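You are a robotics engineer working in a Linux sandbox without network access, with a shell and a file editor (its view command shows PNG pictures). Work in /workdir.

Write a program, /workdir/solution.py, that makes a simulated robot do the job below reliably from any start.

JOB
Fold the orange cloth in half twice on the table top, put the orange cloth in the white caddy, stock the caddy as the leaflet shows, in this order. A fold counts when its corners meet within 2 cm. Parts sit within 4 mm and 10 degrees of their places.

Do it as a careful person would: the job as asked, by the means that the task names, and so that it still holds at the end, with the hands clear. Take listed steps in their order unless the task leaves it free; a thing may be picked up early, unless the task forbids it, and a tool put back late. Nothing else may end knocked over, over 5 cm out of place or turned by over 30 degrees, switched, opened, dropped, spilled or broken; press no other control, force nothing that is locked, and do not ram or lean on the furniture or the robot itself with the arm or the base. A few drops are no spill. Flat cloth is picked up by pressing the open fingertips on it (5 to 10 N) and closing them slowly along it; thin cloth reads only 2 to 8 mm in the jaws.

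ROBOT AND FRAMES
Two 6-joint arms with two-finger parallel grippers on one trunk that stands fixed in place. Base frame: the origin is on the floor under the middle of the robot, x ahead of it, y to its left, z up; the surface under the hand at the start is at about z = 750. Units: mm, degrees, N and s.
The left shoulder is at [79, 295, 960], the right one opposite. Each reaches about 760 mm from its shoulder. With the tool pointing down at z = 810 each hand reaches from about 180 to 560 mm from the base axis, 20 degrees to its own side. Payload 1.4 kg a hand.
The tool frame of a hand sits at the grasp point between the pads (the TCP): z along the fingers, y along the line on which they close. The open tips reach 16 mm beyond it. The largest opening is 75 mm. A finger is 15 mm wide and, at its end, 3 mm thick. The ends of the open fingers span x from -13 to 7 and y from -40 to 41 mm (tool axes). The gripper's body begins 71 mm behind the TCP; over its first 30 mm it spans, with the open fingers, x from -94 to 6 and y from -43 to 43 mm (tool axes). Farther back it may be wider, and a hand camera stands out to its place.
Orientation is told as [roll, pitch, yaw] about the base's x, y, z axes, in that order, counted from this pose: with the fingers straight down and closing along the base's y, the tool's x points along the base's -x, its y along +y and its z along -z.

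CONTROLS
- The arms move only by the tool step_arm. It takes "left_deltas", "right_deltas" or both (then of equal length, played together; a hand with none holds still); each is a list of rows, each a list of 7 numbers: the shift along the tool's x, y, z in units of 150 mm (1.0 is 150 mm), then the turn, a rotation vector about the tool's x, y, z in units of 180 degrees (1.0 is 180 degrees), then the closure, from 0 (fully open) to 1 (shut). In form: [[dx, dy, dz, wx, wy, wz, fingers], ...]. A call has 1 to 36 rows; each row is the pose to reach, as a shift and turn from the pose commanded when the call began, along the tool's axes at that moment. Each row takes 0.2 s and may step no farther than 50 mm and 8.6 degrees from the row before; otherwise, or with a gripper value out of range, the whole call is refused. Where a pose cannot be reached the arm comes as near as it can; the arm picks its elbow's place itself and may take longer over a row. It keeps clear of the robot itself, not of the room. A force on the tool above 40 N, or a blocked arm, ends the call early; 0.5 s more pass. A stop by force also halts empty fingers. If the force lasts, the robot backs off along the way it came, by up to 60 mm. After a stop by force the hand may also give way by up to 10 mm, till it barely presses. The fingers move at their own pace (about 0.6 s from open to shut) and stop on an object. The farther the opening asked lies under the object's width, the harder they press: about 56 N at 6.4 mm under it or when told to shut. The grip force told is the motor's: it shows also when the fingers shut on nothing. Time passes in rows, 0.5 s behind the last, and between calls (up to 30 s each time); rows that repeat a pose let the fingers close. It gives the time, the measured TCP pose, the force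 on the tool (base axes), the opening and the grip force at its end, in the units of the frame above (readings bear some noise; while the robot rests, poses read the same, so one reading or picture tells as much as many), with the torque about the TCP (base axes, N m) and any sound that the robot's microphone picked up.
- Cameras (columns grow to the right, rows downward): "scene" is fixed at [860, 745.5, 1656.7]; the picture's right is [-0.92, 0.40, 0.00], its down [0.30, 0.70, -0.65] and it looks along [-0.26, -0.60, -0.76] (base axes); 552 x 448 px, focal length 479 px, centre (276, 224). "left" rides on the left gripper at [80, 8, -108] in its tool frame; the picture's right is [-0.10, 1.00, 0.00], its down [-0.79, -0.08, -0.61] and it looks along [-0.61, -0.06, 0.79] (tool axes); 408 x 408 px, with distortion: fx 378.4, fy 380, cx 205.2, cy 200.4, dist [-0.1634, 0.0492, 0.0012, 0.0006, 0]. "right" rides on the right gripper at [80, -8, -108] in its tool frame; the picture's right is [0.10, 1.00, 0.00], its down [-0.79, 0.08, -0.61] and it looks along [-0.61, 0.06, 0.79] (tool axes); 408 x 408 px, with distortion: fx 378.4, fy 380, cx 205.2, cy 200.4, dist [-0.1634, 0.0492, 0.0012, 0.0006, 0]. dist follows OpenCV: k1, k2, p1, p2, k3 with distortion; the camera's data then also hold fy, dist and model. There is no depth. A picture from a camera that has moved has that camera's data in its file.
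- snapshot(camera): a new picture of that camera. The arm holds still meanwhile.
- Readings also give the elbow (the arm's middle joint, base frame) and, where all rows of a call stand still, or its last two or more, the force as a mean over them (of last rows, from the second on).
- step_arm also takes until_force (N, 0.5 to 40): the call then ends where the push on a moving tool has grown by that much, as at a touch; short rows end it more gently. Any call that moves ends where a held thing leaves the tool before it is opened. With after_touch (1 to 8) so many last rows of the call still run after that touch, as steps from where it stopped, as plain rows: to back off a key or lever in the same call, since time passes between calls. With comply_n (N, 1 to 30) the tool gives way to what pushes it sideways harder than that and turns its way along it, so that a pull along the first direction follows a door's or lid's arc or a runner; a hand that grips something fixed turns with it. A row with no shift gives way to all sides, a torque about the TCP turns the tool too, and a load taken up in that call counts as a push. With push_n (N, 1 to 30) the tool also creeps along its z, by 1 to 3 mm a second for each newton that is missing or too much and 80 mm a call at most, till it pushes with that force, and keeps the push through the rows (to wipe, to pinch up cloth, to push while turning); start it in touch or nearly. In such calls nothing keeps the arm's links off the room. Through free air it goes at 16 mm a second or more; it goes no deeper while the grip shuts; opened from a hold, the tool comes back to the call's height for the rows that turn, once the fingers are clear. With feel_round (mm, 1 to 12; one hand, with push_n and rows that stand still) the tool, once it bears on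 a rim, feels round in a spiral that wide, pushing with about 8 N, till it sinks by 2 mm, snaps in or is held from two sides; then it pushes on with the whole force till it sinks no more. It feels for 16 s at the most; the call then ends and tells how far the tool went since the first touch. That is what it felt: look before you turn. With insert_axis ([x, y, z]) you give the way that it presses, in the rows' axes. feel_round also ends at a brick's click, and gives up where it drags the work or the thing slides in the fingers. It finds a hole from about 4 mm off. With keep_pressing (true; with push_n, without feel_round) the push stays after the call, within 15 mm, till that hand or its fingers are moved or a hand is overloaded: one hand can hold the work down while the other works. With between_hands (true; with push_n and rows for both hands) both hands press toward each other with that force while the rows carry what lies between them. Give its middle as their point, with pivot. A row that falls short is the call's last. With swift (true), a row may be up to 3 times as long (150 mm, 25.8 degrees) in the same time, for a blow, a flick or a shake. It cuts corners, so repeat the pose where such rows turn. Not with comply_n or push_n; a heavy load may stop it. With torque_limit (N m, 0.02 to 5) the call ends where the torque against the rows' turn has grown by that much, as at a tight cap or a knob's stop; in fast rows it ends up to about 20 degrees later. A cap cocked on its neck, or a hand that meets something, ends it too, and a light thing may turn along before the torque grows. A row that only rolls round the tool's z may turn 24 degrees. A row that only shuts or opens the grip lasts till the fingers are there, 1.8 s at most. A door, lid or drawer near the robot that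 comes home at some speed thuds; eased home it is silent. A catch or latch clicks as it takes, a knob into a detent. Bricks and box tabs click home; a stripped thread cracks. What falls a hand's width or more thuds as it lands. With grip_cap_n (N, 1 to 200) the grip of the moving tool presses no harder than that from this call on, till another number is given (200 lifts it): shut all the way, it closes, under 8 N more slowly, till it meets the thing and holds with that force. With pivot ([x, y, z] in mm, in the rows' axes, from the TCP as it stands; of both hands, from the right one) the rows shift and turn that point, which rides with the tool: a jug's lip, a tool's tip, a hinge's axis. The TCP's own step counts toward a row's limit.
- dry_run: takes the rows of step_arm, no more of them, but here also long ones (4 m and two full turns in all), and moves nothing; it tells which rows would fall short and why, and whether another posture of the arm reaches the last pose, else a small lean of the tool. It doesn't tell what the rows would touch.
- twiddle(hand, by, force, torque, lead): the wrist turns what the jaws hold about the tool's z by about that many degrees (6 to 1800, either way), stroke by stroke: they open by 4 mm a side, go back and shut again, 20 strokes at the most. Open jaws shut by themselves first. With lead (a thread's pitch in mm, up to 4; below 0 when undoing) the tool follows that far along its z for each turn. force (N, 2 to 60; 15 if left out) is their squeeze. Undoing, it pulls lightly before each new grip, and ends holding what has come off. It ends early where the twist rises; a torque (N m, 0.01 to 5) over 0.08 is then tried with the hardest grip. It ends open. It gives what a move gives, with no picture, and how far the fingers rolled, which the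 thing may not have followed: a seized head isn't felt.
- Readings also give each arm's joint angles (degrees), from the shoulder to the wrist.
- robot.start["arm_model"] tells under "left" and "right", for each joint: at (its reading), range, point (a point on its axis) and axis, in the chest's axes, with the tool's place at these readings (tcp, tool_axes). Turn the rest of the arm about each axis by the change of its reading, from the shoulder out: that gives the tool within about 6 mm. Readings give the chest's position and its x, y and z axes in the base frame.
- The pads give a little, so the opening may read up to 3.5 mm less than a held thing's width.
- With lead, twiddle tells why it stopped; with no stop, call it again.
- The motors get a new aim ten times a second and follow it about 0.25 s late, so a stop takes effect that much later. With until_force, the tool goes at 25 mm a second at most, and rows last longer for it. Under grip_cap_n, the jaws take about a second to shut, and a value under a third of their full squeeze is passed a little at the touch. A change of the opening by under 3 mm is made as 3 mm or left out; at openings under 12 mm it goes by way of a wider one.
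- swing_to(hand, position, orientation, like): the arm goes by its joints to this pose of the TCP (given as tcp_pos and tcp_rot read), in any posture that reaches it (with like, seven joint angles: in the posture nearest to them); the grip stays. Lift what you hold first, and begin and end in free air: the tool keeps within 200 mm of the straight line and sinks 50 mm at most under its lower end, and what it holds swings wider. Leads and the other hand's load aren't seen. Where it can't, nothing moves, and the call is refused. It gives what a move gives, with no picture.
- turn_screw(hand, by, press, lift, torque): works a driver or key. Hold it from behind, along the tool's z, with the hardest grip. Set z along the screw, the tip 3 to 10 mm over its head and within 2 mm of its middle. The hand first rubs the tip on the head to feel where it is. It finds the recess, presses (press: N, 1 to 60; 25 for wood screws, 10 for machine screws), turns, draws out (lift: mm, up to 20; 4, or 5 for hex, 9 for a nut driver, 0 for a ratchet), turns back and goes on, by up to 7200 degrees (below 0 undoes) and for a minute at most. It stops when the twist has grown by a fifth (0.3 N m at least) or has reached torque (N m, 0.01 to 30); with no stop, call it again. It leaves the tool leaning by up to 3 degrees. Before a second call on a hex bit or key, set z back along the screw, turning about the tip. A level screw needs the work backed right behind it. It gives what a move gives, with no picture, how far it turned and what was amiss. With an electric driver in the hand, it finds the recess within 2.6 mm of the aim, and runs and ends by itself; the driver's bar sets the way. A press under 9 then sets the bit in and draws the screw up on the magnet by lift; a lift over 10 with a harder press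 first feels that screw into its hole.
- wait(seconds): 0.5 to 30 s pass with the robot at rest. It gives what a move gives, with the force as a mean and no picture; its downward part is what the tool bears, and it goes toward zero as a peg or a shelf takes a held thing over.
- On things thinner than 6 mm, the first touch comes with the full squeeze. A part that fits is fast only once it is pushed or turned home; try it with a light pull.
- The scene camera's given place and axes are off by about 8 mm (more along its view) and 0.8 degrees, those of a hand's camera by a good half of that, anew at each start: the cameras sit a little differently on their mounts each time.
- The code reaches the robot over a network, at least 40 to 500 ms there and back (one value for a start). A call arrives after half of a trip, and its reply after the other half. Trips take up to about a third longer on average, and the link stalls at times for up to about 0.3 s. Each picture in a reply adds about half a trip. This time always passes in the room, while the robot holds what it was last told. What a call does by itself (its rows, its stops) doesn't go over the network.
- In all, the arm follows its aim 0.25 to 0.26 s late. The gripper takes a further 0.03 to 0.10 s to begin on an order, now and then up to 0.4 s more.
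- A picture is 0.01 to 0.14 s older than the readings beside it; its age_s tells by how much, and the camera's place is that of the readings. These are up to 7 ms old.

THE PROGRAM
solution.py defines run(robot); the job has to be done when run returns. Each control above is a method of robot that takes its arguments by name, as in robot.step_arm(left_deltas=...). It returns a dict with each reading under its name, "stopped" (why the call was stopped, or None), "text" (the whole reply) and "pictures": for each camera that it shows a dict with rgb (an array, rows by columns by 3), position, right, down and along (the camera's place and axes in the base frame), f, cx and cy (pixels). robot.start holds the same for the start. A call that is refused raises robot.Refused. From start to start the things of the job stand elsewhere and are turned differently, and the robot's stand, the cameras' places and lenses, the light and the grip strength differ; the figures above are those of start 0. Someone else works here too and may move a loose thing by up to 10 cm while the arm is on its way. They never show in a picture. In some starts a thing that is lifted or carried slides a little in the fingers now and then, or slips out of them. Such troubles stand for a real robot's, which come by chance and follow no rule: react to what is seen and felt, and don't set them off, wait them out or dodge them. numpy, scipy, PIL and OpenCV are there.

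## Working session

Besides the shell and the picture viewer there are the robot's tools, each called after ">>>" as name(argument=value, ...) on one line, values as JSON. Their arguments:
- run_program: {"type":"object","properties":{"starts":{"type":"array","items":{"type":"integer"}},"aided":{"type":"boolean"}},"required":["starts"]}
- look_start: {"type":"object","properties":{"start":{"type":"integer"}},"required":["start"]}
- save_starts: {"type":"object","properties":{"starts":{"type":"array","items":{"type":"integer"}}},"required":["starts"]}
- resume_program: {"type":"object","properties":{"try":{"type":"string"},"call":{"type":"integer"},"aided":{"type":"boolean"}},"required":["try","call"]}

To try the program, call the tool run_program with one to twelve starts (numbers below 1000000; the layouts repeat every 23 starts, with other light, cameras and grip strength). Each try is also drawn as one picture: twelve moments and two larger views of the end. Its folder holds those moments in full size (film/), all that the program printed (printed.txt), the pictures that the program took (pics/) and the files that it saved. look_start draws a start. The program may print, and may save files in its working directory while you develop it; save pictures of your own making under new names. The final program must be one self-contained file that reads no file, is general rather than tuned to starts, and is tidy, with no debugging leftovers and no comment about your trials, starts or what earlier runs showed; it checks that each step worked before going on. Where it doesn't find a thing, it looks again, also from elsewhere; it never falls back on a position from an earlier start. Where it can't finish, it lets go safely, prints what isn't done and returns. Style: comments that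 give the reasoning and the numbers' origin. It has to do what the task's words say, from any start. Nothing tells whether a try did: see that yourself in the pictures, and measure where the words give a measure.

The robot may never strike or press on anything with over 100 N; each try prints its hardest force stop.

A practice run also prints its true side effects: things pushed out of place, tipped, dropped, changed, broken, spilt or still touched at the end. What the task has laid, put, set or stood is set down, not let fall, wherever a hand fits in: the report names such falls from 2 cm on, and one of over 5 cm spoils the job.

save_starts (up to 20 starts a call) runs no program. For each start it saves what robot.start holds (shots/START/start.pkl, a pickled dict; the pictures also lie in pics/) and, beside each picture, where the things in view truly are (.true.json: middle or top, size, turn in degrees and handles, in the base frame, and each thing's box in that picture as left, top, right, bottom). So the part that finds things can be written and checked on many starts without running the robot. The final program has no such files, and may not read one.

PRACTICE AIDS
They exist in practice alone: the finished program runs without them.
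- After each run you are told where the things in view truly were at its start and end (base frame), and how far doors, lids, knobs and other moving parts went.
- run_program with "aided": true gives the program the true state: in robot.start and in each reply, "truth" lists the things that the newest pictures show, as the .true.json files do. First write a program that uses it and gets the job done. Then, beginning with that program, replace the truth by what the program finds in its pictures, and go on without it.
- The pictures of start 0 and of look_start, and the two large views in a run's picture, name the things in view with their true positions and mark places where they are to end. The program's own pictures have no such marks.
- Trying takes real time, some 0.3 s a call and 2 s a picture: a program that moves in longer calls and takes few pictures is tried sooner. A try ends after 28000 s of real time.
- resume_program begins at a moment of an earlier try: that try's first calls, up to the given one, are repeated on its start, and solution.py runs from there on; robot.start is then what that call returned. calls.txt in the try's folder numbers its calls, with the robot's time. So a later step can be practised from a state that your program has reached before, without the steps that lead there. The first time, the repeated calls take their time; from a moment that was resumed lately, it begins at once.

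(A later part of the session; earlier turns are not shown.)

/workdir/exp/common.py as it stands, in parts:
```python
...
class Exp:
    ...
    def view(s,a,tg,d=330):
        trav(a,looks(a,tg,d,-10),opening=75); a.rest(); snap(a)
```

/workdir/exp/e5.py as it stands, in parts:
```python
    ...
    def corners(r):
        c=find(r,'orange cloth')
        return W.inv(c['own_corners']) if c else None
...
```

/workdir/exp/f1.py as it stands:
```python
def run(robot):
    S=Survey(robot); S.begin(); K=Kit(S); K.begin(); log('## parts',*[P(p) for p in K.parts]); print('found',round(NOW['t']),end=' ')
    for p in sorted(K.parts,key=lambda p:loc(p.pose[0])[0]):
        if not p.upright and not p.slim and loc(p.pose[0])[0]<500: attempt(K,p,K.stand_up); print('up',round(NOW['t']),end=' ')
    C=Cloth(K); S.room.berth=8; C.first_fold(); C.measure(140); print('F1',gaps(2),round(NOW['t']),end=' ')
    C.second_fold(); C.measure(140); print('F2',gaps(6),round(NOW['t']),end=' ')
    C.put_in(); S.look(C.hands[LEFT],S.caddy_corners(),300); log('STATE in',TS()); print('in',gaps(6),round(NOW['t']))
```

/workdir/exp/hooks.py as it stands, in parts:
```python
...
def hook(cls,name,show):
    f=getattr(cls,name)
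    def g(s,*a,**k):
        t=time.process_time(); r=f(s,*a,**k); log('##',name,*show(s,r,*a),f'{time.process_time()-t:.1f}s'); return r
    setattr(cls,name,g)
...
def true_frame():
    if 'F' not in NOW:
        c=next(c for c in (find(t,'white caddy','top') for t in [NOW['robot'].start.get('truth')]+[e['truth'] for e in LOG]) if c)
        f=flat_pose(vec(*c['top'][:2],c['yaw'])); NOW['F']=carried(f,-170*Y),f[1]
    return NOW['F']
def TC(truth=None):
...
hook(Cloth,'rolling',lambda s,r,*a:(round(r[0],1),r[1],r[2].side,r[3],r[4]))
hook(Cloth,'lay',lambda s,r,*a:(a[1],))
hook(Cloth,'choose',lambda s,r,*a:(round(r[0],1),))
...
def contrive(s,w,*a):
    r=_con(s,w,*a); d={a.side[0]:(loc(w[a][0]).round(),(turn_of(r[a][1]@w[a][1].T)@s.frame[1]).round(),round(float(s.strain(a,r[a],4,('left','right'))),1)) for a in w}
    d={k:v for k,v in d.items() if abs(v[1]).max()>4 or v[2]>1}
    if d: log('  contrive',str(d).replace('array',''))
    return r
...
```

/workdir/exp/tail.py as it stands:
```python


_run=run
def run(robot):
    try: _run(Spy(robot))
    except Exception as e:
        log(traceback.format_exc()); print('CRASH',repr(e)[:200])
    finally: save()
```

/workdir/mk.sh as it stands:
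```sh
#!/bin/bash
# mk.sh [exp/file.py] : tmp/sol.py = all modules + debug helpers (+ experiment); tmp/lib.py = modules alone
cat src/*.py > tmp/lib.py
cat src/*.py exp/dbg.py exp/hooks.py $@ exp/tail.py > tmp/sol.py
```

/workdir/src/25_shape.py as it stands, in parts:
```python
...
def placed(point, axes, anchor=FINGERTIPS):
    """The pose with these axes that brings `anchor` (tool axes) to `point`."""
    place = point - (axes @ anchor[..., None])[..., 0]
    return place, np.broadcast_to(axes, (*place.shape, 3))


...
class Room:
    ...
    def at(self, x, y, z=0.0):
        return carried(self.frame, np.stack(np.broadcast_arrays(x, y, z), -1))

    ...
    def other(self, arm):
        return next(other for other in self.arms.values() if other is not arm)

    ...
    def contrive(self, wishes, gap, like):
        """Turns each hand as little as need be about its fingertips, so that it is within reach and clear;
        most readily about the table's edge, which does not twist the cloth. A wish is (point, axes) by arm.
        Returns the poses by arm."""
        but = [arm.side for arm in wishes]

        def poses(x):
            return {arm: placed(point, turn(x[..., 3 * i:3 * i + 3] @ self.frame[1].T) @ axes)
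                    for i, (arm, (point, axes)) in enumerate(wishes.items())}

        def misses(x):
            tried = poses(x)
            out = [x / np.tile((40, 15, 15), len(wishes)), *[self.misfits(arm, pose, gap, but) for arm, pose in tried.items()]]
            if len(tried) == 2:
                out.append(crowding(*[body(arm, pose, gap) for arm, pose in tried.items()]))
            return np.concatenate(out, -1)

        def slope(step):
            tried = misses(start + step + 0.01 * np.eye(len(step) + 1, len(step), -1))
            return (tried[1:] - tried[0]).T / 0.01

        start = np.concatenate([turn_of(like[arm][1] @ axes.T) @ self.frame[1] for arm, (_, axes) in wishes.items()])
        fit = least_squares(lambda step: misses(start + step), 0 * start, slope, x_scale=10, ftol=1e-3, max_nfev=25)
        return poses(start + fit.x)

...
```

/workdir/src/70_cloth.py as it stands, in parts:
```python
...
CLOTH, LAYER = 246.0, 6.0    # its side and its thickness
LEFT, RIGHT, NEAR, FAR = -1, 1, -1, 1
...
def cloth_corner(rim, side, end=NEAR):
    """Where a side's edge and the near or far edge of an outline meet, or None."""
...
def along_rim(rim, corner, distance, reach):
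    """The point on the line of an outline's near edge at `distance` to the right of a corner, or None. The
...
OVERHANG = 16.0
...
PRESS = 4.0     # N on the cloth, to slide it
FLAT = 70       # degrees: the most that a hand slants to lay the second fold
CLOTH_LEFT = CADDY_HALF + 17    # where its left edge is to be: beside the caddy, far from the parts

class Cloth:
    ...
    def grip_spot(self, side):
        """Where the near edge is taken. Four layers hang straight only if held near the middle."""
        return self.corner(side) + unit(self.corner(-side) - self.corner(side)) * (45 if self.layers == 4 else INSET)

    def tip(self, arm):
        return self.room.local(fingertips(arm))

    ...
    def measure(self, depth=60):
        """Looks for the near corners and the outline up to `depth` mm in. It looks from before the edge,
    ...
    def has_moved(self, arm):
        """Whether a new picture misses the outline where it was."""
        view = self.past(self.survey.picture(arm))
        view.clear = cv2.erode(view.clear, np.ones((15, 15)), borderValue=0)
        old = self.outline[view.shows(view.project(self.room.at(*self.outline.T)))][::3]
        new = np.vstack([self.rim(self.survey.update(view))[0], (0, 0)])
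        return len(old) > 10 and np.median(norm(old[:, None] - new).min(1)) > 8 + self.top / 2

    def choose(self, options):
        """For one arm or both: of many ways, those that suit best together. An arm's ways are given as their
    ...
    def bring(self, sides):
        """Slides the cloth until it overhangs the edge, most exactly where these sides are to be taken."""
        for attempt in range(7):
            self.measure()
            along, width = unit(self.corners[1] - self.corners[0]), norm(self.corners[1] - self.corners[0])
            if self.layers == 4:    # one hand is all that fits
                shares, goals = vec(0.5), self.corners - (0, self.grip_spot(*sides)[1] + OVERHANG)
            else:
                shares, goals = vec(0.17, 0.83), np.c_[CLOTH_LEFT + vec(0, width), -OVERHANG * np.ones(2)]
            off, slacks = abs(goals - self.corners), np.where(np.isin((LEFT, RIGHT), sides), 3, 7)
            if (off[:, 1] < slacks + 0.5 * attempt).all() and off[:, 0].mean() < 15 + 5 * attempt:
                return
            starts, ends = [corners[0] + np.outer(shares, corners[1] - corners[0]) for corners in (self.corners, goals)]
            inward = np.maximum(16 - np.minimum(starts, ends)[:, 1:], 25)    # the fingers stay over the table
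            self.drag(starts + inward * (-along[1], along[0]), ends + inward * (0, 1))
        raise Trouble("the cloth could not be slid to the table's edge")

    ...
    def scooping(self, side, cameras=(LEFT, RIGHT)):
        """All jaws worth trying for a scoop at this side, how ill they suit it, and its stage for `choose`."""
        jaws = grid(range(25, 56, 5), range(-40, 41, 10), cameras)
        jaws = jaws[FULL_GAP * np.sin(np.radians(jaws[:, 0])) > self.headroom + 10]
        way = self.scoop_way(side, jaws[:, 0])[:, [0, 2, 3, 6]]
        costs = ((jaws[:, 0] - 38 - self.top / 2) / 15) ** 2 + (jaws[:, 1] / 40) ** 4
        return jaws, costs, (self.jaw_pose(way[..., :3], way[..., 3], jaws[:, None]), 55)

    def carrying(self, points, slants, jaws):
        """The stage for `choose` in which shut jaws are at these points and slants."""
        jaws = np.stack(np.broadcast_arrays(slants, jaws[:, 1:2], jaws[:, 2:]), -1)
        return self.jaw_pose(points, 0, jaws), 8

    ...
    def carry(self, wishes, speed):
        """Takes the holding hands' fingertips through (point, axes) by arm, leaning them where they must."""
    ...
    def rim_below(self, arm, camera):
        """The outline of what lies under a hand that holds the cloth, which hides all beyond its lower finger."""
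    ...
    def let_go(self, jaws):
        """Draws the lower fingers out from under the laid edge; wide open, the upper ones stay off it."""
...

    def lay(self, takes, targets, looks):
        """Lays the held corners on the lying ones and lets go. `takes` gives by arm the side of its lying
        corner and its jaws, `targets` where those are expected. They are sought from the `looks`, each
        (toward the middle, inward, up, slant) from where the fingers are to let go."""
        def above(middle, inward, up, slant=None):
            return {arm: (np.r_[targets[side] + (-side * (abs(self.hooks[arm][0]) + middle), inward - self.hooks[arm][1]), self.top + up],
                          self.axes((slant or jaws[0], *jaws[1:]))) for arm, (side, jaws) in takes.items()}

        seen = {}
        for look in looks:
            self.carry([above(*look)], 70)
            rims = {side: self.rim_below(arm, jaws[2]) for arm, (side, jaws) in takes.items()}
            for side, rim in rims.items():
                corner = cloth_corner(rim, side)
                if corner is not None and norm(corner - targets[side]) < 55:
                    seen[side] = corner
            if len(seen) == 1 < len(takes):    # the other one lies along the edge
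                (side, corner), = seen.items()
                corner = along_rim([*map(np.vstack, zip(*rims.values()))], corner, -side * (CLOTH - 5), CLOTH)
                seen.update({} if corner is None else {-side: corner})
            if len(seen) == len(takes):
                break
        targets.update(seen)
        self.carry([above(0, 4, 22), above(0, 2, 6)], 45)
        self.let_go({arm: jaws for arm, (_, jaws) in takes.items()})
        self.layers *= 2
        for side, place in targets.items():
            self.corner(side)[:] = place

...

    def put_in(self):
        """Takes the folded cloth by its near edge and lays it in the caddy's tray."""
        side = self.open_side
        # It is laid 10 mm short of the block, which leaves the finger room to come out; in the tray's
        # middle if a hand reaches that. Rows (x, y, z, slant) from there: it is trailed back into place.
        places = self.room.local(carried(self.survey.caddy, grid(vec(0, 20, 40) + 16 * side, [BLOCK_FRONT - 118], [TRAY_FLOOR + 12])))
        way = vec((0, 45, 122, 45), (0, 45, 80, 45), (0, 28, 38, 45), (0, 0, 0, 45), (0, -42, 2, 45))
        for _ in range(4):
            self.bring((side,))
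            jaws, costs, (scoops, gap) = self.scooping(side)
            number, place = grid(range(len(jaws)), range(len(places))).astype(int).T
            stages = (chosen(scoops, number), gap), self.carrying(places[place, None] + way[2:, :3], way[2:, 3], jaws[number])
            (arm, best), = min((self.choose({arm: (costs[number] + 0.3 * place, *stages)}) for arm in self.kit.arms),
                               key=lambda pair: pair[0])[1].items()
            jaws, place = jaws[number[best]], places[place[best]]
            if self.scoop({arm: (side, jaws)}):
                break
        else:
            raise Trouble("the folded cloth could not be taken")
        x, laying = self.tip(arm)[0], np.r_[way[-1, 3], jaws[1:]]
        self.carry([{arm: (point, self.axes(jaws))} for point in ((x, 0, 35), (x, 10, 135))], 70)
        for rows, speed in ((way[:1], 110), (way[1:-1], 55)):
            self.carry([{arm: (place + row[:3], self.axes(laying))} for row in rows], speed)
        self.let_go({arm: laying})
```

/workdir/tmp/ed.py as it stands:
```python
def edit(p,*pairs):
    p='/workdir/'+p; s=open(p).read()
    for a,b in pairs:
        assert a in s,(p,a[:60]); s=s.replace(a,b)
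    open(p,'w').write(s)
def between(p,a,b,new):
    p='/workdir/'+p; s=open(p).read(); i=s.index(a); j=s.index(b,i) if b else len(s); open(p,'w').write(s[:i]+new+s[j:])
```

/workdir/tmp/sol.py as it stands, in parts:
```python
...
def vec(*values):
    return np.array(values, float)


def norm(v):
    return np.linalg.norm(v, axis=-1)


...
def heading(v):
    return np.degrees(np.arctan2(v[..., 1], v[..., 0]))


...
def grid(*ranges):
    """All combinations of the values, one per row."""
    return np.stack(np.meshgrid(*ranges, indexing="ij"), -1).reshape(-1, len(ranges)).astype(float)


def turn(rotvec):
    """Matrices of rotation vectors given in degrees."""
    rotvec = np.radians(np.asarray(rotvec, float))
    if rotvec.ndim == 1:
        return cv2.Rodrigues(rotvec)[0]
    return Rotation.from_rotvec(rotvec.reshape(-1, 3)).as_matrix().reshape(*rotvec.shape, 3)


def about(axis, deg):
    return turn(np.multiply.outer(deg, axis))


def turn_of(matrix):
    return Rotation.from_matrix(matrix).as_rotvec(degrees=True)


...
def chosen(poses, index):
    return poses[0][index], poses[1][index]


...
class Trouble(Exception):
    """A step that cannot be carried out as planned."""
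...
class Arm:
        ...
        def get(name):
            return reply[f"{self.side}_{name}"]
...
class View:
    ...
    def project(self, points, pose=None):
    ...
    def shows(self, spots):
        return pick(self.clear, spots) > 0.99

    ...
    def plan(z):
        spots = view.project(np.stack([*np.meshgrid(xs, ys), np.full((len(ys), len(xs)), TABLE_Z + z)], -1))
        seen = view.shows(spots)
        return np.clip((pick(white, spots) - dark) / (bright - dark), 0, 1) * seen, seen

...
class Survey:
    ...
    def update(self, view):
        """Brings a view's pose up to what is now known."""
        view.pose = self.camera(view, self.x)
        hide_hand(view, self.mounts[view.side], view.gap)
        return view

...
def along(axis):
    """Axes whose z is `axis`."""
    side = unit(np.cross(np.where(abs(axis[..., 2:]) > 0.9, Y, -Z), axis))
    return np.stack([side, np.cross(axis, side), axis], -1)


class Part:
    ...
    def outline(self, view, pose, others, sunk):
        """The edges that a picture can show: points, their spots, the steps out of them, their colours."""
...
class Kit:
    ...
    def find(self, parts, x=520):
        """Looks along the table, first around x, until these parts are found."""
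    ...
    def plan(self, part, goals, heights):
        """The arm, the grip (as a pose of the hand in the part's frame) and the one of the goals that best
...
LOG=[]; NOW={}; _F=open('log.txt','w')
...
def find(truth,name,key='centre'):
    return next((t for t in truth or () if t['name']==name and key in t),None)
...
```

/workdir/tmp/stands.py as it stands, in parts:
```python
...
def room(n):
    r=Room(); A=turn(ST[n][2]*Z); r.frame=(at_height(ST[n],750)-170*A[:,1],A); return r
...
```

>>> resume_program(try="runs/029_start2395", call=103, aided=true)

```text
start 2395: the program ran to its end; ended at 226 s after 7 calls; force stops 0; side effects: none; picture: runs/036_start2395/film.png
truly, at the start (base frame, mm): orange cloth middle [499.0, -54.0, 754.0], its own corners [[489.0, 120.0, 754.0], [325.0, -67.0, 753.0], [520.0, -217.0, 753.0], [659.0, -52.0, 753.0]], 98% lying open; white caddy top [723.0, 139.0, 754.0], turned -135.0 degrees; sealed blue spray middle [354.0, -176.0, 814.0], turned -60.0 degrees; small refill bottle middle [260.0, -170.0, 800.0], turned -151.0 degrees; small water bottle middle [335.0, -119.0, 800.0], turned 18.0 degrees; orange funnel middle [386.0, -241.0, 787.0], turned -60.0 degrees; neck brush middle [329.0, -274.0, 812.0], turned -60.0 degrees; kit board middle [330.0, -199.0, 769.0], turned -150.0 degrees; wiping cloth middle [429.0, -414.0, 760.0], its own corners [[439.0, -360.0, 753.0], [548.0, -390.0, 753.0], [480.0, -458.0, 760.0], [297.0, -405.0, 767.0]], 65% lying open; sponge middle [580.0, -240.0, 766.0]; small funnel middle [665.0, -148.0, 784.0], turned -45.0 degrees; black spray button middle [740.0, -243.0, 863.0], slid to -0.0 (shut 0.0, open 6.0); label middle [635.0, -404.0, 751.0], turned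 -45.0 degrees; sprayer middle [740.0, -243.0, 806.0], turned -5.0 degrees; label middle [659.0, -380.0, 751.0], turned -45.0 degrees; spray bottle middle [740.0, -243.0, 798.0], turned -5.0 degrees
truly, at the end (base frame, mm): orange cloth middle [485.0, 105.0, 762.0], its own corners [[486.0, 183.0, 742.0], [484.0, 187.0, 748.0], [491.0, 180.0, 763.0], [488.0, 180.0, 733.0]], 25% lying open; white caddy top [723.0, 139.0, 754.0], turned -135.0 degrees; sealed blue spray middle [354.0, -176.0, 814.0], turned -60.0 degrees; small refill bottle middle [260.0, -170.0, 800.0], turned -151.0 degrees; small water bottle middle [335.0, -119.0, 800.0], turned 18.0 degrees; orange funnel middle [386.0, -241.0, 787.0], turned -60.0 degrees; neck brush middle [329.0, -274.0, 812.0], turned -60.0 degrees; wiping cloth middle [429.0, -414.0, 760.0], its own corners [[439.0, -360.0, 753.0], [548.0, -390.0, 753.0], [480.0, -458.0, 760.0], [297.0, -405.0, 767.0]], 65% lying open; white caddy middle [743.0, 120.0, 768.0], turned -135.0 degrees; kit board middle [330.0, -199.0, 769.0], turned -150.0 degrees; bottle carton lid middle [569.0, -598.0, 878.0], turned to -0.0 degrees (shut 0.0, open 150.0); small funnel middle [665.0, -148.0, 784.0], turned -45.0 degrees; bottle carton middle [576.0, -590.0, 814.0], turned -45.0 degrees
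truly, parts that move: black spray button slides from 0 (shut) to 6 (open) mm: -0 at the start, -0 to -0 on the way, -0 at the end; bottle carton lid turns from 0 (shut) to 150 (open) degrees: -0 at the start, -0 to -0 on the way, -0 at the end
plain -8 0 0 [70. -1.  1.] [152.  -3.  12.] laid T 130,-22,7 139,-22,25 127,-11,22 132,-23,-1 | s0 T 136,-29,-8 135,-33,-2 135,-23,13 137,-25,-17 | [4, 10, 4, 3, 6, 8]
```

>>> resume_program(try="runs/029_start2395", call=103, aided=true)

```text
start 2395: the program ran to its end; ended at 226 s after 7 calls; force stops 0; side effects: none; picture: runs/037_start2395/film.png
truly, at the start (base frame, mm): orange cloth middle [499.0, -54.0, 754.0], its own corners [[489.0, 120.0, 754.0], [325.0, -67.0, 753.0], [520.0, -217.0, 753.0], [659.0, -52.0, 753.0]], 98% lying open; white caddy top [723.0, 139.0, 754.0], turned -135.0 degrees; sealed blue spray middle [354.0, -176.0, 814.0], turned -60.0 degrees; small refill bottle middle [260.0, -170.0, 800.0], turned -151.0 degrees; small water bottle middle [335.0, -119.0, 800.0], turned 18.0 degrees; orange funnel middle [386.0, -241.0, 787.0], turned -60.0 degrees; neck brush middle [329.0, -274.0, 812.0], turned -60.0 degrees; kit board middle [330.0, -199.0, 769.0], turned -150.0 degrees; wiping cloth middle [429.0, -414.0, 760.0], its own corners [[439.0, -360.0, 753.0], [548.0, -390.0, 753.0], [480.0, -458.0, 760.0], [297.0, -405.0, 767.0]], 65% lying open; sponge middle [580.0, -240.0, 766.0]; small funnel middle [665.0, -148.0, 784.0], turned -45.0 degrees; black spray button middle [740.0, -243.0, 863.0], slid to -0.0 (shut 0.0, open 6.0); label middle [635.0, -404.0, 751.0], turned -45.0 degrees; sprayer middle [740.0, -243.0, 806.0], turned -5.0 degrees; label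 middle [659.0, -380.0, 751.0], turned -45.0 degrees; spray bottle middle [740.0, -243.0, 798.0], turned -5.0 degrees
truly, at the end (base frame, mm): orange cloth middle [491.0, 99.0, 764.0], its own corners [[495.0, 179.0, 757.0], [495.0, 183.0, 762.0], [511.0, 173.0, 768.0], [493.0, 178.0, 748.0]], 26% lying open; white caddy top [723.0, 139.0, 754.0], turned -135.0 degrees; sealed blue spray middle [354.0, -176.0, 814.0], turned -60.0 degrees; small refill bottle middle [260.0, -170.0, 800.0], turned -151.0 degrees; small water bottle middle [335.0, -119.0, 800.0], turned 18.0 degrees; orange funnel middle [386.0, -241.0, 787.0], turned -60.0 degrees; neck brush middle [329.0, -274.0, 812.0], turned -60.0 degrees; wiping cloth middle [429.0, -414.0, 760.0], its own corners [[439.0, -360.0, 753.0], [548.0, -390.0, 753.0], [480.0, -458.0, 760.0], [297.0, -405.0, 767.0]], 65% lying open; white caddy middle [743.0, 120.0, 768.0], turned -135.0 degrees; kit board middle [330.0, -199.0, 769.0], turned -150.0 degrees; bottle carton lid middle [569.0, -598.0, 878.0], turned to -0.0 degrees (shut 0.0, open 150.0); small funnel middle [665.0, -148.0, 784.0], turned -45.0 degrees; bottle carton middle [576.0, -590.0, 814.0], turned -45.0 degrees; sponge middle [580.0, -240.0, 766.0]
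truly, parts that move: black spray button slides from 0 (shut) to 6 (open) mm: -0 at the start, -0 to -0 on the way, -0 at the end; bottle carton lid turns from 0 (shut) to 150 (open) degrees: -0 at the start, -0 to -0 on the way, -0 at the end
plain -8 0 0 [40. -1.  1.] [149.   3.  18.] laid T 133,-20,7 137,-11,41 125,-2,32 135,-20,-1 | s0 T 133,-20,7 130,-22,12 126,-4,18 135,-20,-2 | [2, 19, 4, 19, 17, 5]
```

```bash
cd /workdir/tmp; cp ../src/70_cloth.py ../old/70_cloth_v2.py; cat > e1.py <<'E'
from ed import *
f='src/70_cloth.py'
edit(f,
('''        old = self.outline[view.shows(view.project(self.room.at(*self.outline.T)))][::3]
''','''        old = self.outline[self.outline[:, 1] > 0]    # what overhangs may droop, and looks different from each side
        old = old[view.shows(view.project(self.room.at(*old.T)))][::3]
'''),
('''min(1)) > 8 + self.top / 2''','''min(1)) > 12 + self.top / 2'''),
('''                shares, goals = vec(0.17, 0.83), np.c_[CLOTH_LEFT + vec(0, width), -OVERHANG * np.ones(2)]
            off, slacks = abs(goals - self.corners), np.where(np.isin((LEFT, RIGHT), sides), 3, 7)
''','''                # An end that is turned over pulls the rest some 15 mm along.
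                left = CLOTH_LEFT + 15 * (sides == (RIGHT,))
                shares, goals = vec(0.15, 0.85), np.c_[left + vec(0, width), np.where(taken, -OVERHANG, -2)]
            off, slacks = abs(goals - self.corners), np.where(taken, 3, 10)
'''),
('''        for attempt in range(7):
            self.measure()
''','''        taken = np.isin((LEFT, RIGHT), sides)
        for attempt in range(7):
            self.measure()
'''),
('''Slides the cloth until it overhangs the edge, most exactly where these sides are to be taken.''','''Slides the cloth until it overhangs the edge at the sides that are to be taken.'''),
('''range(-40, 41, 10), cameras)''','''range(-50, 51, 10), cameras)'''),
('''FLAT = 70       # degrees: the most that a hand slants to lay the second fold
''',''),
)
between(f,'    def lay(self, takes','    def put_in(self)','''    def above(self, takes, corners, middle, inward, up, slant=None):
        """A wish for `carry`: the held corners that far toward the middle, inward and up from the lying ones.
        `takes` gives by arm the side of its lying corner and its jaws."""
        return {arm: (np.r_[corners[side] + (-side * (abs(self.hooks[arm][0]) + middle), inward - self.hooks[arm][1]), self.top + up],
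                      self.axes((slant or jaws[0], *jaws[1:]))) for arm, (side, jaws) in takes.items()}

    def seek(self, takes, expected, looks):
        """The lying corners by side, as far as they are seen from the `looks` above their expected places."""
        seen = {}
        for look in looks:
            self.carry([self.above(takes, expected | seen, *look)], 70)
            rims = {side: self.rim_below(arm, jaws[2]) for arm, (side, jaws) in takes.items()}
            for side, rim in rims.items():
                corner = cloth_corner(rim, side)
                if corner is not None and norm(corner - expected[side]) < 55:
                    seen[side] = corner
            if len(seen) == 1 < len(takes):    # the other one lies along the edge
                (side, corner), = seen.items()
                corner = along_rim([*map(np.vstack, zip(*rims.values()))], corner, -side * (CLOTH - 5), CLOTH)
                seen.update({} if corner is None else {-side: corner})
            if len(seen) == len(takes):
                break
        return seen

    def lay(self, takes, corners, way):
        """Brings the held corners down on the lying ones and lets go."""
        self.carry([self.above(takes, corners, *row) for row in way], 45)
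        self.let_go({arm: jaws for arm, (_, jaws) in takes.items()})
        self.layers *= 2
        for side, place in corners.items():
            self.corner(side)[:] = place

    def first_fold(self):
        """The far corners are out of the hands' reach. So the cloth is lifted by its near ones and trailed
        onto the table, its far corners ending at the edge; then the held ones are brought back onto them."""
        # Rows (y, z, slant). Hung clear of the table, the cloth comes up over the edge taut and straight.
        way = vec((-12, 45, 27), (-45, 235, 27), (-45, 110, 27), (30, 100, 27), (100, 100, 27), (178, 110, 27),
                  (120, 95, 27), (60, 68, 20), (22, 15, 27))
        for _ in range(4):
            self.bring((LEFT, RIGHT))
            options, choices = {}, {}
            for side, arm in self.hands.items():
                jaws, costs, scoop = self.scooping(side)
                points = np.c_[np.full(len(way), self.grip_spot(side)[0]), way[:, :2]]
                choices[arm], options[arm] = jaws, (costs, scoop, self.carrying(points[2:], way[2:, 2], jaws))
            numbers = self.choose(options)[1]
            if self.scoop({arm: (side, choices[arm][numbers[arm]]) for side, arm in self.hands.items()}):
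                break
        else:
            raise Trouble("the cloth's corners could not be taken")
        takes = {arm: (side, np.r_[27, choices[arm][numbers[arm], 1:]]) for side, arm in self.hands.items()}
        xs = {side: self.tip(arm)[0] - side for side, arm in self.hands.items()}
        higher, expected = dict.fromkeys(xs, 0), {side: vec(self.corner(side)[0], 0) for side in xs}

        def trail(rows, speed):
            self.carry([{arm: ((xs[side], y, z + higher[side] * (y > 150)), self.axes(jaws))
                         for arm, (side, jaws) in takes.items()} for y, z, _ in rows], speed)

        trail(way[:1], 60)
        trail(way[1:3], 110)
        trail(way[3:7], 85)
        for again in (True, True, False):
            seen = self.seek(takes, expected, [(0, 42, 62, 9), (0, 18, 50, 9), (0, 68, 70, 9)])
            # A corner that still overhangs droops, and looks nearer to the edge than it is: it is drawn farther in.
            ys = {side: seen[side][1] if side in seen else -20 for side in xs}
            if min(ys.values()) > -8 or not again:
                break
            higher = {side: higher[side] + np.clip(1.2 * (10 - ys[side]), 0, 35) for side in xs}
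            trail(way[[6, 5, 6]], 85)
        self.lay(takes, expected | seen, [(0, 8, 22), (0, 5, 6)])

    def turning(self, side, jaws, slants):
        """The fingertips' points, and the axes for these jaws and laying slants, that turn this side's end over.
        The hand turns with the cloth and only bends it; a twist would swing the lying half round."""
        shares = np.arange(1, 7) / 8
        start, end = np.r_[self.grip_spot(side) + (0, OVERHANG), 8], np.r_[self.grip_spot(-side) + (0, OVERHANG), 40]
        # The fingers go round the crease, a little within the length of the end that they hold.
        points = start + np.outer(0.5 - 0.5 * np.cos(np.pi * shares), end - start) + np.outer(np.sin(np.pi * shares), 75 * Z)
        points[:, 1] += (0, 0, 5, 15, 25, 35)
        rolled = self.room.frame[1] @ about(Y, -side * 180 * shares) @ self.room.frame[1].T
        bent = jaws[..., None, :] + (180 - slants - jaws[..., 0])[..., None, None] * shares[:, None] * X
        return points, rolled @ self.axes(bent)

    def rolling(self, side):
        """Plans to turn the end at this side over onto the other. Returns the cost, the side, the arm, the jaws
        that take the end and those that lay it. The steeper they are, the more the two layers shift on each other."""
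        jaws, costs, (scoops, gap) = self.scooping(side, (-side,))    # the camera passes under the hand
        number, slants = grid(range(len(jaws)), range(30, 71, 10)).astype(int).T
        skew = heading(self.corners[1] - self.corners[0])
        laying = np.c_[slants, -jaws[number, 1] - 2 * skew, -jaws[number, 2]]
        costs = costs[number] + (70 - slants) / 20
        points = np.r_[self.grip_spot(-side), self.top] + vec((0, 18, 8), (0, -20, 8), (0, 52, 50))
        over, axes = self.turning(side, jaws[number], slants)
        stages = ((chosen(scoops, number), gap), (placed(self.room.at(*over.T), axes), 8),
                  self.carrying(points, np.c_[slants, slants, 0 * slants + 25], laying))
        cost, numbers = min((self.choose({arm: (costs, *stages)}) for arm in self.kit.arms), key=lambda pair: pair[0])
        (arm, best), = numbers.items()
        return cost, side, arm, jaws[number[best]], laying[best]

    def second_fold(self):
        """One hand takes an end by its two corners and turns it over onto the other end."""
        side = min(map(self.rolling, (LEFT, RIGHT)), key=lambda plan: plan[0])[1]
        for _ in range(4):
            self.bring((side,))
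            _, _, arm, jaws, laying = self.rolling(side)
            if self.scoop({arm: (side, jaws)}):
                break
        else:
            raise Trouble("the folded cloth's end could not be taken")
        self.carry([{arm: wish} for wish in zip(*self.turning(side, jaws, laying[0]))], 75)
        # The end's far corner hangs down and sticks where it first touches. So the end is carried 38 mm too far
        # inward, and trailed back into place.
        takes, expected = {arm: (-side, laying)}, {-side: self.corner(-side) - (8 * side, 0)}
        seen = self.seek(takes, expected, [(10, 38, 50, 25), (10, 42, 55, 10), (25, 30, 55, 15)])
        self.lay(takes, expected | seen, [(2, 24, 27, (laying[0] + 25) / 2), (-3, 2, 8)])
        self.corner(side)[:] = self.corner(-side) + (side * CLOTH / 2, 0)
        self.open_side = -side

''')
edit('src/25_shape.py',
('''        most readily about the table's edge, which does not twist the cloth. A wish is (point, axes) by arm.
        Returns the poses by arm."""''','''        least readily about the line on which it closes, which would twist the cloth. A wish is (point, axes)
        by arm. Returns the poses by arm."""'''),
('''turn(x[..., 3 * i:3 * i + 3] @ self.frame[1].T) @ axes)''','''axes @ turn(x[..., 3 * i:3 * i + 3]))'''),
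('''np.tile((40, 15, 15), len(wishes))''','''np.tile((40, 10, 20), len(wishes))'''),
('''[turn_of(like[arm][1] @ axes.T) @ self.frame[1] for''','''[turn_of(axes.T @ like[arm][1]) for'''))
edit('exp/hooks.py',
("(turn_of(r[a][1]@w[a][1].T)@s.frame[1]).round()","turn_of(w[a][1].T@r[a][1]).round()"),
("hook(Cloth,'lay',","hook(Cloth,'seek',lambda s,r,*a:(r,))\nhook(Cloth,'lay',"),
("    if 'F' not in NOW:\n        c=next(c for c in (find(t,'white caddy','top') for t in [NOW['robot'].start.get('truth')]+[e['truth'] for e in LOG]) if c)\n","    if 'F' not in NOW:\n        c=next((c for c in (find(t,'white caddy','top') for t in [NOW['robot'].start.get('truth')]+[e['truth'] for e in LOG]) if c),None)\n        if c is None: return NOW['S'].room.frame\n"))
E
cat ed.py; python e1.py; cd ..; ./mk.sh exp/f1.py; for k in 0 1 3 17 21 18; do python fake.py $k; grep -E "rolling|contrive" tmp/fk/log.txt | sed 's/array//g' | cut -c1-170 | tail -14; done
```

```text
def edit(p,*pairs):
    p='/workdir/'+p; s=open(p).read()
    for a,b in pairs:
        assert a in s,(p,a[:60]); s=s.replace(a,b)
    open(p,'w').write(s)
def between(p,a,b,new):
    p='/workdir/'+p; s=open(p).read(); i=s.index(a); j=s.index(b,i) if b else len(s); open(p,'w').write(s[:i]+new+s[j:])
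found 13 s 3.0 3.0 F1 [242, 246] 115 s 6.0 F2 [242, 246, 248, 216, 338, 334] 187 s 12.0 in [242, 246, 248, 216, 338, 334] 230
0 time 230 cpu 4.5
  59.2 c28   contrive {'r': (([366., -38., 197.]), ([-7., -0.,  3.]), 0.0)}
  59.2 c28   contrive {'r': (([366., -45., 235.]), ([-13.,  -4.,   2.]), 0.0)}
  59.2 c28   contrive {'r': (([366., -45., 193.]), ([-10.,  -0.,   1.]), 0.0)}
  67.8 c30   contrive {'r': (([367.,  55.,  68.]), ([12., -0.,  2.]), 0.0)}
  72.8 c36   contrive {'r': (([366.,  56.,  67.]), ([-11.,  -0.,  -2.]), 0.0)}
  79.4 c40   contrive {'r': (([367.,  55.,  68.]), ([12., -0.,  2.]), 0.0)}
  84.4 c46   contrive {'r': (([366.,  56.,  68.]), ([-11.,  -0.,  -2.]), 0.0)}
  91.6 c50   contrive {'r': (([367.,  55.,  68.]), ([12., -0.,  2.]), 0.0)}
  96.6 c56   contrive {'r': (([366.,  56.,  68.]), ([-11.,  -0.,  -2.]), 0.0)}
  99.5 c59   contrive {'r': (([366.,  50.,  55.]), ([ 7., -0.,  1.]), 0.0)}
 115.0 c66 ## rolling 72.9 -1 left [45. 10.  1.] [ 40. -10.  -1.] 0.3s
 115.0 c66 ## rolling 0.4 1 left [ 40. -10.  -1.] [70. 10.  1.] 0.3s
 142.8 c78 ## rolling 2.8 1 left [ 40. -10.  -1.] [70.  16.5  1. ] 0.3s
 216.2 c116   contrive {'l': (([-16., 195., 138.]), ([ 5., -0., -0.]), 0.0)}
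found 14 s 3.0 3.0 F1 [243, 246] 109 s 6.0 F2 [243, 246, 249, 216, 339, 335] 168 s 12.0 in [243, 246, 249, 216, 339, 335] 214
1 time 214 cpu 4.3
 108.6 c66 ## rolling 11.3 -1 left [45. 10.  1.] [ 40. -10.  -1.] 0.3s
 108.6 c66 ## rolling 27.6 1 left [ 45. -10.  -1.] [70. 10.  1.] 0.3s
 130.2 c78 ## rolling 42.1 -1 left [45. 10.  1.] [ 40.  -16.5  -1. ] 0.3s
 149.2 c86   contrive {'l': (([362.,  46.,  62.]), ([ -0., -10.,   1.]), 0.0)}
 153.4 c88   contrive {'l': (([362.,  50.,  67.]), ([-4., -7.,  7.]), 0.0)}
 155.4 c90   contrive {'l': (([347.,  38.,  67.]), ([ 0., -7., -0.]), 0.0)}
 157.2 c92   contrive {'l': (([370.,  32.,  39.]), ([-20.,  -4.,   9.]), 0.0)}
 198.4 c116   contrive {'l': (([ 16., 195., 138.]), ([ 6., -0., -0.]), 0.0)}
found 12 s 3.0 3.0 F1 [242, 246] 110 s 6.0 F2 [242, 246, 249, 216, 338, 334] 180 s 12.0 in [242, 246, 249, 216, 338, 334] 221
3 time 221 cpu 5.4
  69.4 c36   contrive {'r': (([367.,  54.,  65.]), ([7., 1., 1.]), 0.0)}
  71.9 c39   contrive {'r': (([365., 120.,  95.]), ([7., 0., 1.]), 0.0)}
  71.9 c39   contrive {'r': (([365., 120.,  95.]), ([7., 0., 1.]), 0.0)}
  75.8 c40   contrive {'r': (([366.,  54.,  68.]), ([5., 1., 1.]), 0.0)}
  80.8 c46   contrive {'r': (([367.,  55.,  65.]), ([6., 1., 1.]), 0.0)}
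  83.3 c49   contrive {'r': (([365., 120.,  95.]), ([7., 0., 1.]), 0.0)}
  83.3 c49   contrive {'r': (([365., 120.,  95.]), ([7., 0., 1.]), 0.0)}
  87.8 c50   contrive {'r': (([366.,  54.,  68.]), ([5., 1., 1.]), 0.0)}
  92.8 c56   contrive {'r': (([367.,  55.,  65.]), ([6., 1., 1.]), 0.0)}
  95.3 c59   contrive {'r': (([365.,  52.,  56.]), ([5., 1., 1.]), 0.0)}
 110.2 c66 ## rolling 1.6 -1 left [45. 10.  1.] [ 40. -10.  -1.] 0.3s
 110.2 c66 ## rolling 0.1 1 left [ 40. -10.  -1.] [70. 10.  1.] 0.3s
 139.4 c78 ## rolling 0.5 1 left [ 35. -10.  -1.] [70.  16.5  1. ] 0.3s
 207.2 c116   contrive {'l': (([-16., 195., 138.]), ([ 5., -0., -0.]), 0.0)}
found 14 s 3.0 3.0 F1 [242, 246] 109 s 6.0 F2 [242, 246, 248, 215, 337, 334] 167 s 12.0 in [242, 246, 248, 215, 337, 334] 224
17 time 224 cpu 3.7
 109.2 c66 ## rolling 22.0 -1 right [40. 10.  1.] [ 30. -10.  -1.] 0.3s
 109.2 c66 ## rolling 2.0 1 right [ 40. -10.  -1.] [40. 10.  1.] 0.3s
 130.4 c78 ## rolling 2.1 1 right [ 35. -10.  -1.] [40.  16.5  1. ] 0.3s
 154.7 c89   contrive {'r': (([179.,  48.,  67.]), ([5., 0., 0.]), 0.0)}
found 14 s 3.0 3.0 F1 [242, 245] 128 s 6.0 F2 [242, 245, 248, 216, 338, 334] 203 s 12.0 in [242, 245, 248, 216, 338, 334] 245
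21 time 245 cpu 5.0
 101.6 c50   contrive {'l': (([166.,  54.,  68.]), ([5., 0., 0.]), 0.0), 'r': (([367.,  52.,  68.]), ([-15.,   1.,  -6.]), 0.0)}
 104.9 c53   contrive {'r': (([367.,  28.,  56.]), ([-20.,   2., -17.]), 2.4)}
 110.1 c59   contrive {'l': (([166.,  51.,  51.]), ([-9., -0., -0.]), 0.0), 'r': (([367.,  50.,  54.]), ([-20.,   2.,  -4.]), 1.6)}
 110.1 c59   contrive {'l': (([166.,  20.,  28.]), ([-19.,  -0.,  -0.]), 0.0), 'r': (([367.,  18.,  28.]), ([-36.,  -2.,  -6.]), 44.7)}
 110.1 c59   contrive {'l': (([166.,  17.,  12.]), ([-19.,  -0.,  -0.]), 0.0), 'r': (([367.,  15.,  12.]), ([-36.,  -2.,  -7.]), 79.1)}
 128.0 c66 ## rolling 507.0 -1 left [40. 30.  1.] [ 30. -30.  -1.] 0.3s
 128.0 c66 ## rolling 421.9 1 left [ 45. -40.  -1.] [70. 40.  1.] 0.3s
 162.0 c78 ## rolling 505.7 1 left [ 45. -40.  -1.] [60.  46.5  1. ] 0.3s
 173.9 c85   contrive {'l': (([373.,   2.,  38.]), ([ 1., -3., 14.]), 0.0)}
 173.9 c85   contrive {'l': (([351.,   3.,  66.]), ([11.,  1.,  2.]), 0.0)}
 173.9 c85   contrive {'l': (([318.,  10.,  87.]), ([15.,  3.,  4.]), 0.0)}
 173.9 c85   contrive {'l': (([280.,  22.,  99.]), ([1., 9., 0.]), 0.0)}
 173.9 c85   contrive {'l': (([241.,  34.,  99.]), ([-14.,   3.,  -3.]), 0.0)}
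 191.7 c93   contrive {'l': (([172.,   8.,  20.]), ([-14.,  -1.,   2.]), 0.0)}
found 13 s 3.0 3.0 F1 [243, 246] 110 s 6.0 F2 [243, 246, 248, 215, 338, 334] 175 s 12.0 in [243, 246, 248, 215, 338, 334] 220
18 time 220 cpu 4.0
  54.9 c27   contrive {'r': (([366., -12.,  45.]), ([-5.,  0., -1.]), 0.0)}
 109.8 c66 ## rolling 53.4 -1 left [45. 10.  1.] [ 30. -10.  -1.] 0.3s
 109.8 c66 ## rolling 23.7 1 left [ 30. -10.  -1.] [60. 10.  1.] 0.3s
 134.8 c78 ## rolling 87.7 1 left [ 30. -10.  -1.] [60.  16.5  1. ] 0.3s
 146.7 c85   contrive {'l': (([241.,  34.,  99.]), ([ 6.,  2., 11.]), 0.0)}
```

```bash
cd /workdir; ls; wc -l src/*.py; cat mk.sh; ls exp tmp | head -100
```

```text
an1.py
an10.py
an11.py
an2.py
an3.py
an4.py
an5.py
an6.py
an7.py
an8.py
an9.py
exp
fake.py
lay.py
mk.sh
mont.py
old
pics
runs
shots
show.py
solution.py
src
start0
t_caddy.py
t_survey.py
tab.py
tl.sh
tmp
zoom.py
   172 src/10_geometry.py
   216 src/20_arm.py
   192 src/25_shape.py
   150 src/30_view.py
   132 src/40_caddy.py
   258 src/50_survey.py
   244 src/60_parts.py
   395 src/65_kit.py
   484 src/70_cloth.py
   235 src/80_stock.py
  2478 total
#!/bin/bash
# mk.sh [exp/file.py] : tmp/sol.py = all modules + debug helpers (+ experiment); tmp/lib.py = modules alone
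cat src/*.py > tmp/lib.py
cat src/*.py exp/dbg.py exp/hooks.py $@ exp/tail.py > tmp/sol.py
exp:
base0.py
base1.py
c2.py
cl.py
common.py
d1.py
dbg.py
e1.py
e10.py
e11.py
e12.py
e13.py
e14.py
e2.py
e3.py
e4.py
e5.py
e6.py
e7.py
e8.py
e9.py
f1.py
fakes.py
hooks.py
o1.py
r1.py
s1.py
tail.py
v.py

tmp:
D.pkl
D2.pkl
S.pkl
a.png
b.png
bench_hand.py
c.png
cc.py
col.py
dr.py
dr2.py
e.py
e1.py
ed.py
edge.py
enh.py
feas.py
feas2.py
fk
kitpics.py
lg.py
lib.py
ov.py
parts.py
ph.py
pp.py
q.json
q.py
sc.py
sc2.py
sc3.py
sight.pkl
sol.py
stands.py
t.py
t1.py
t10.py
t11.py
t12.py
t13.py
t14.py
t15.py
t16.py
t17.py
t18.py
t19.py
t2.py
t20.py
t21.py
t22.py
t23.py
t3.py
t4.py
t5.py
t6.py
t7.py
t8.py
t9.py
zz.py
```

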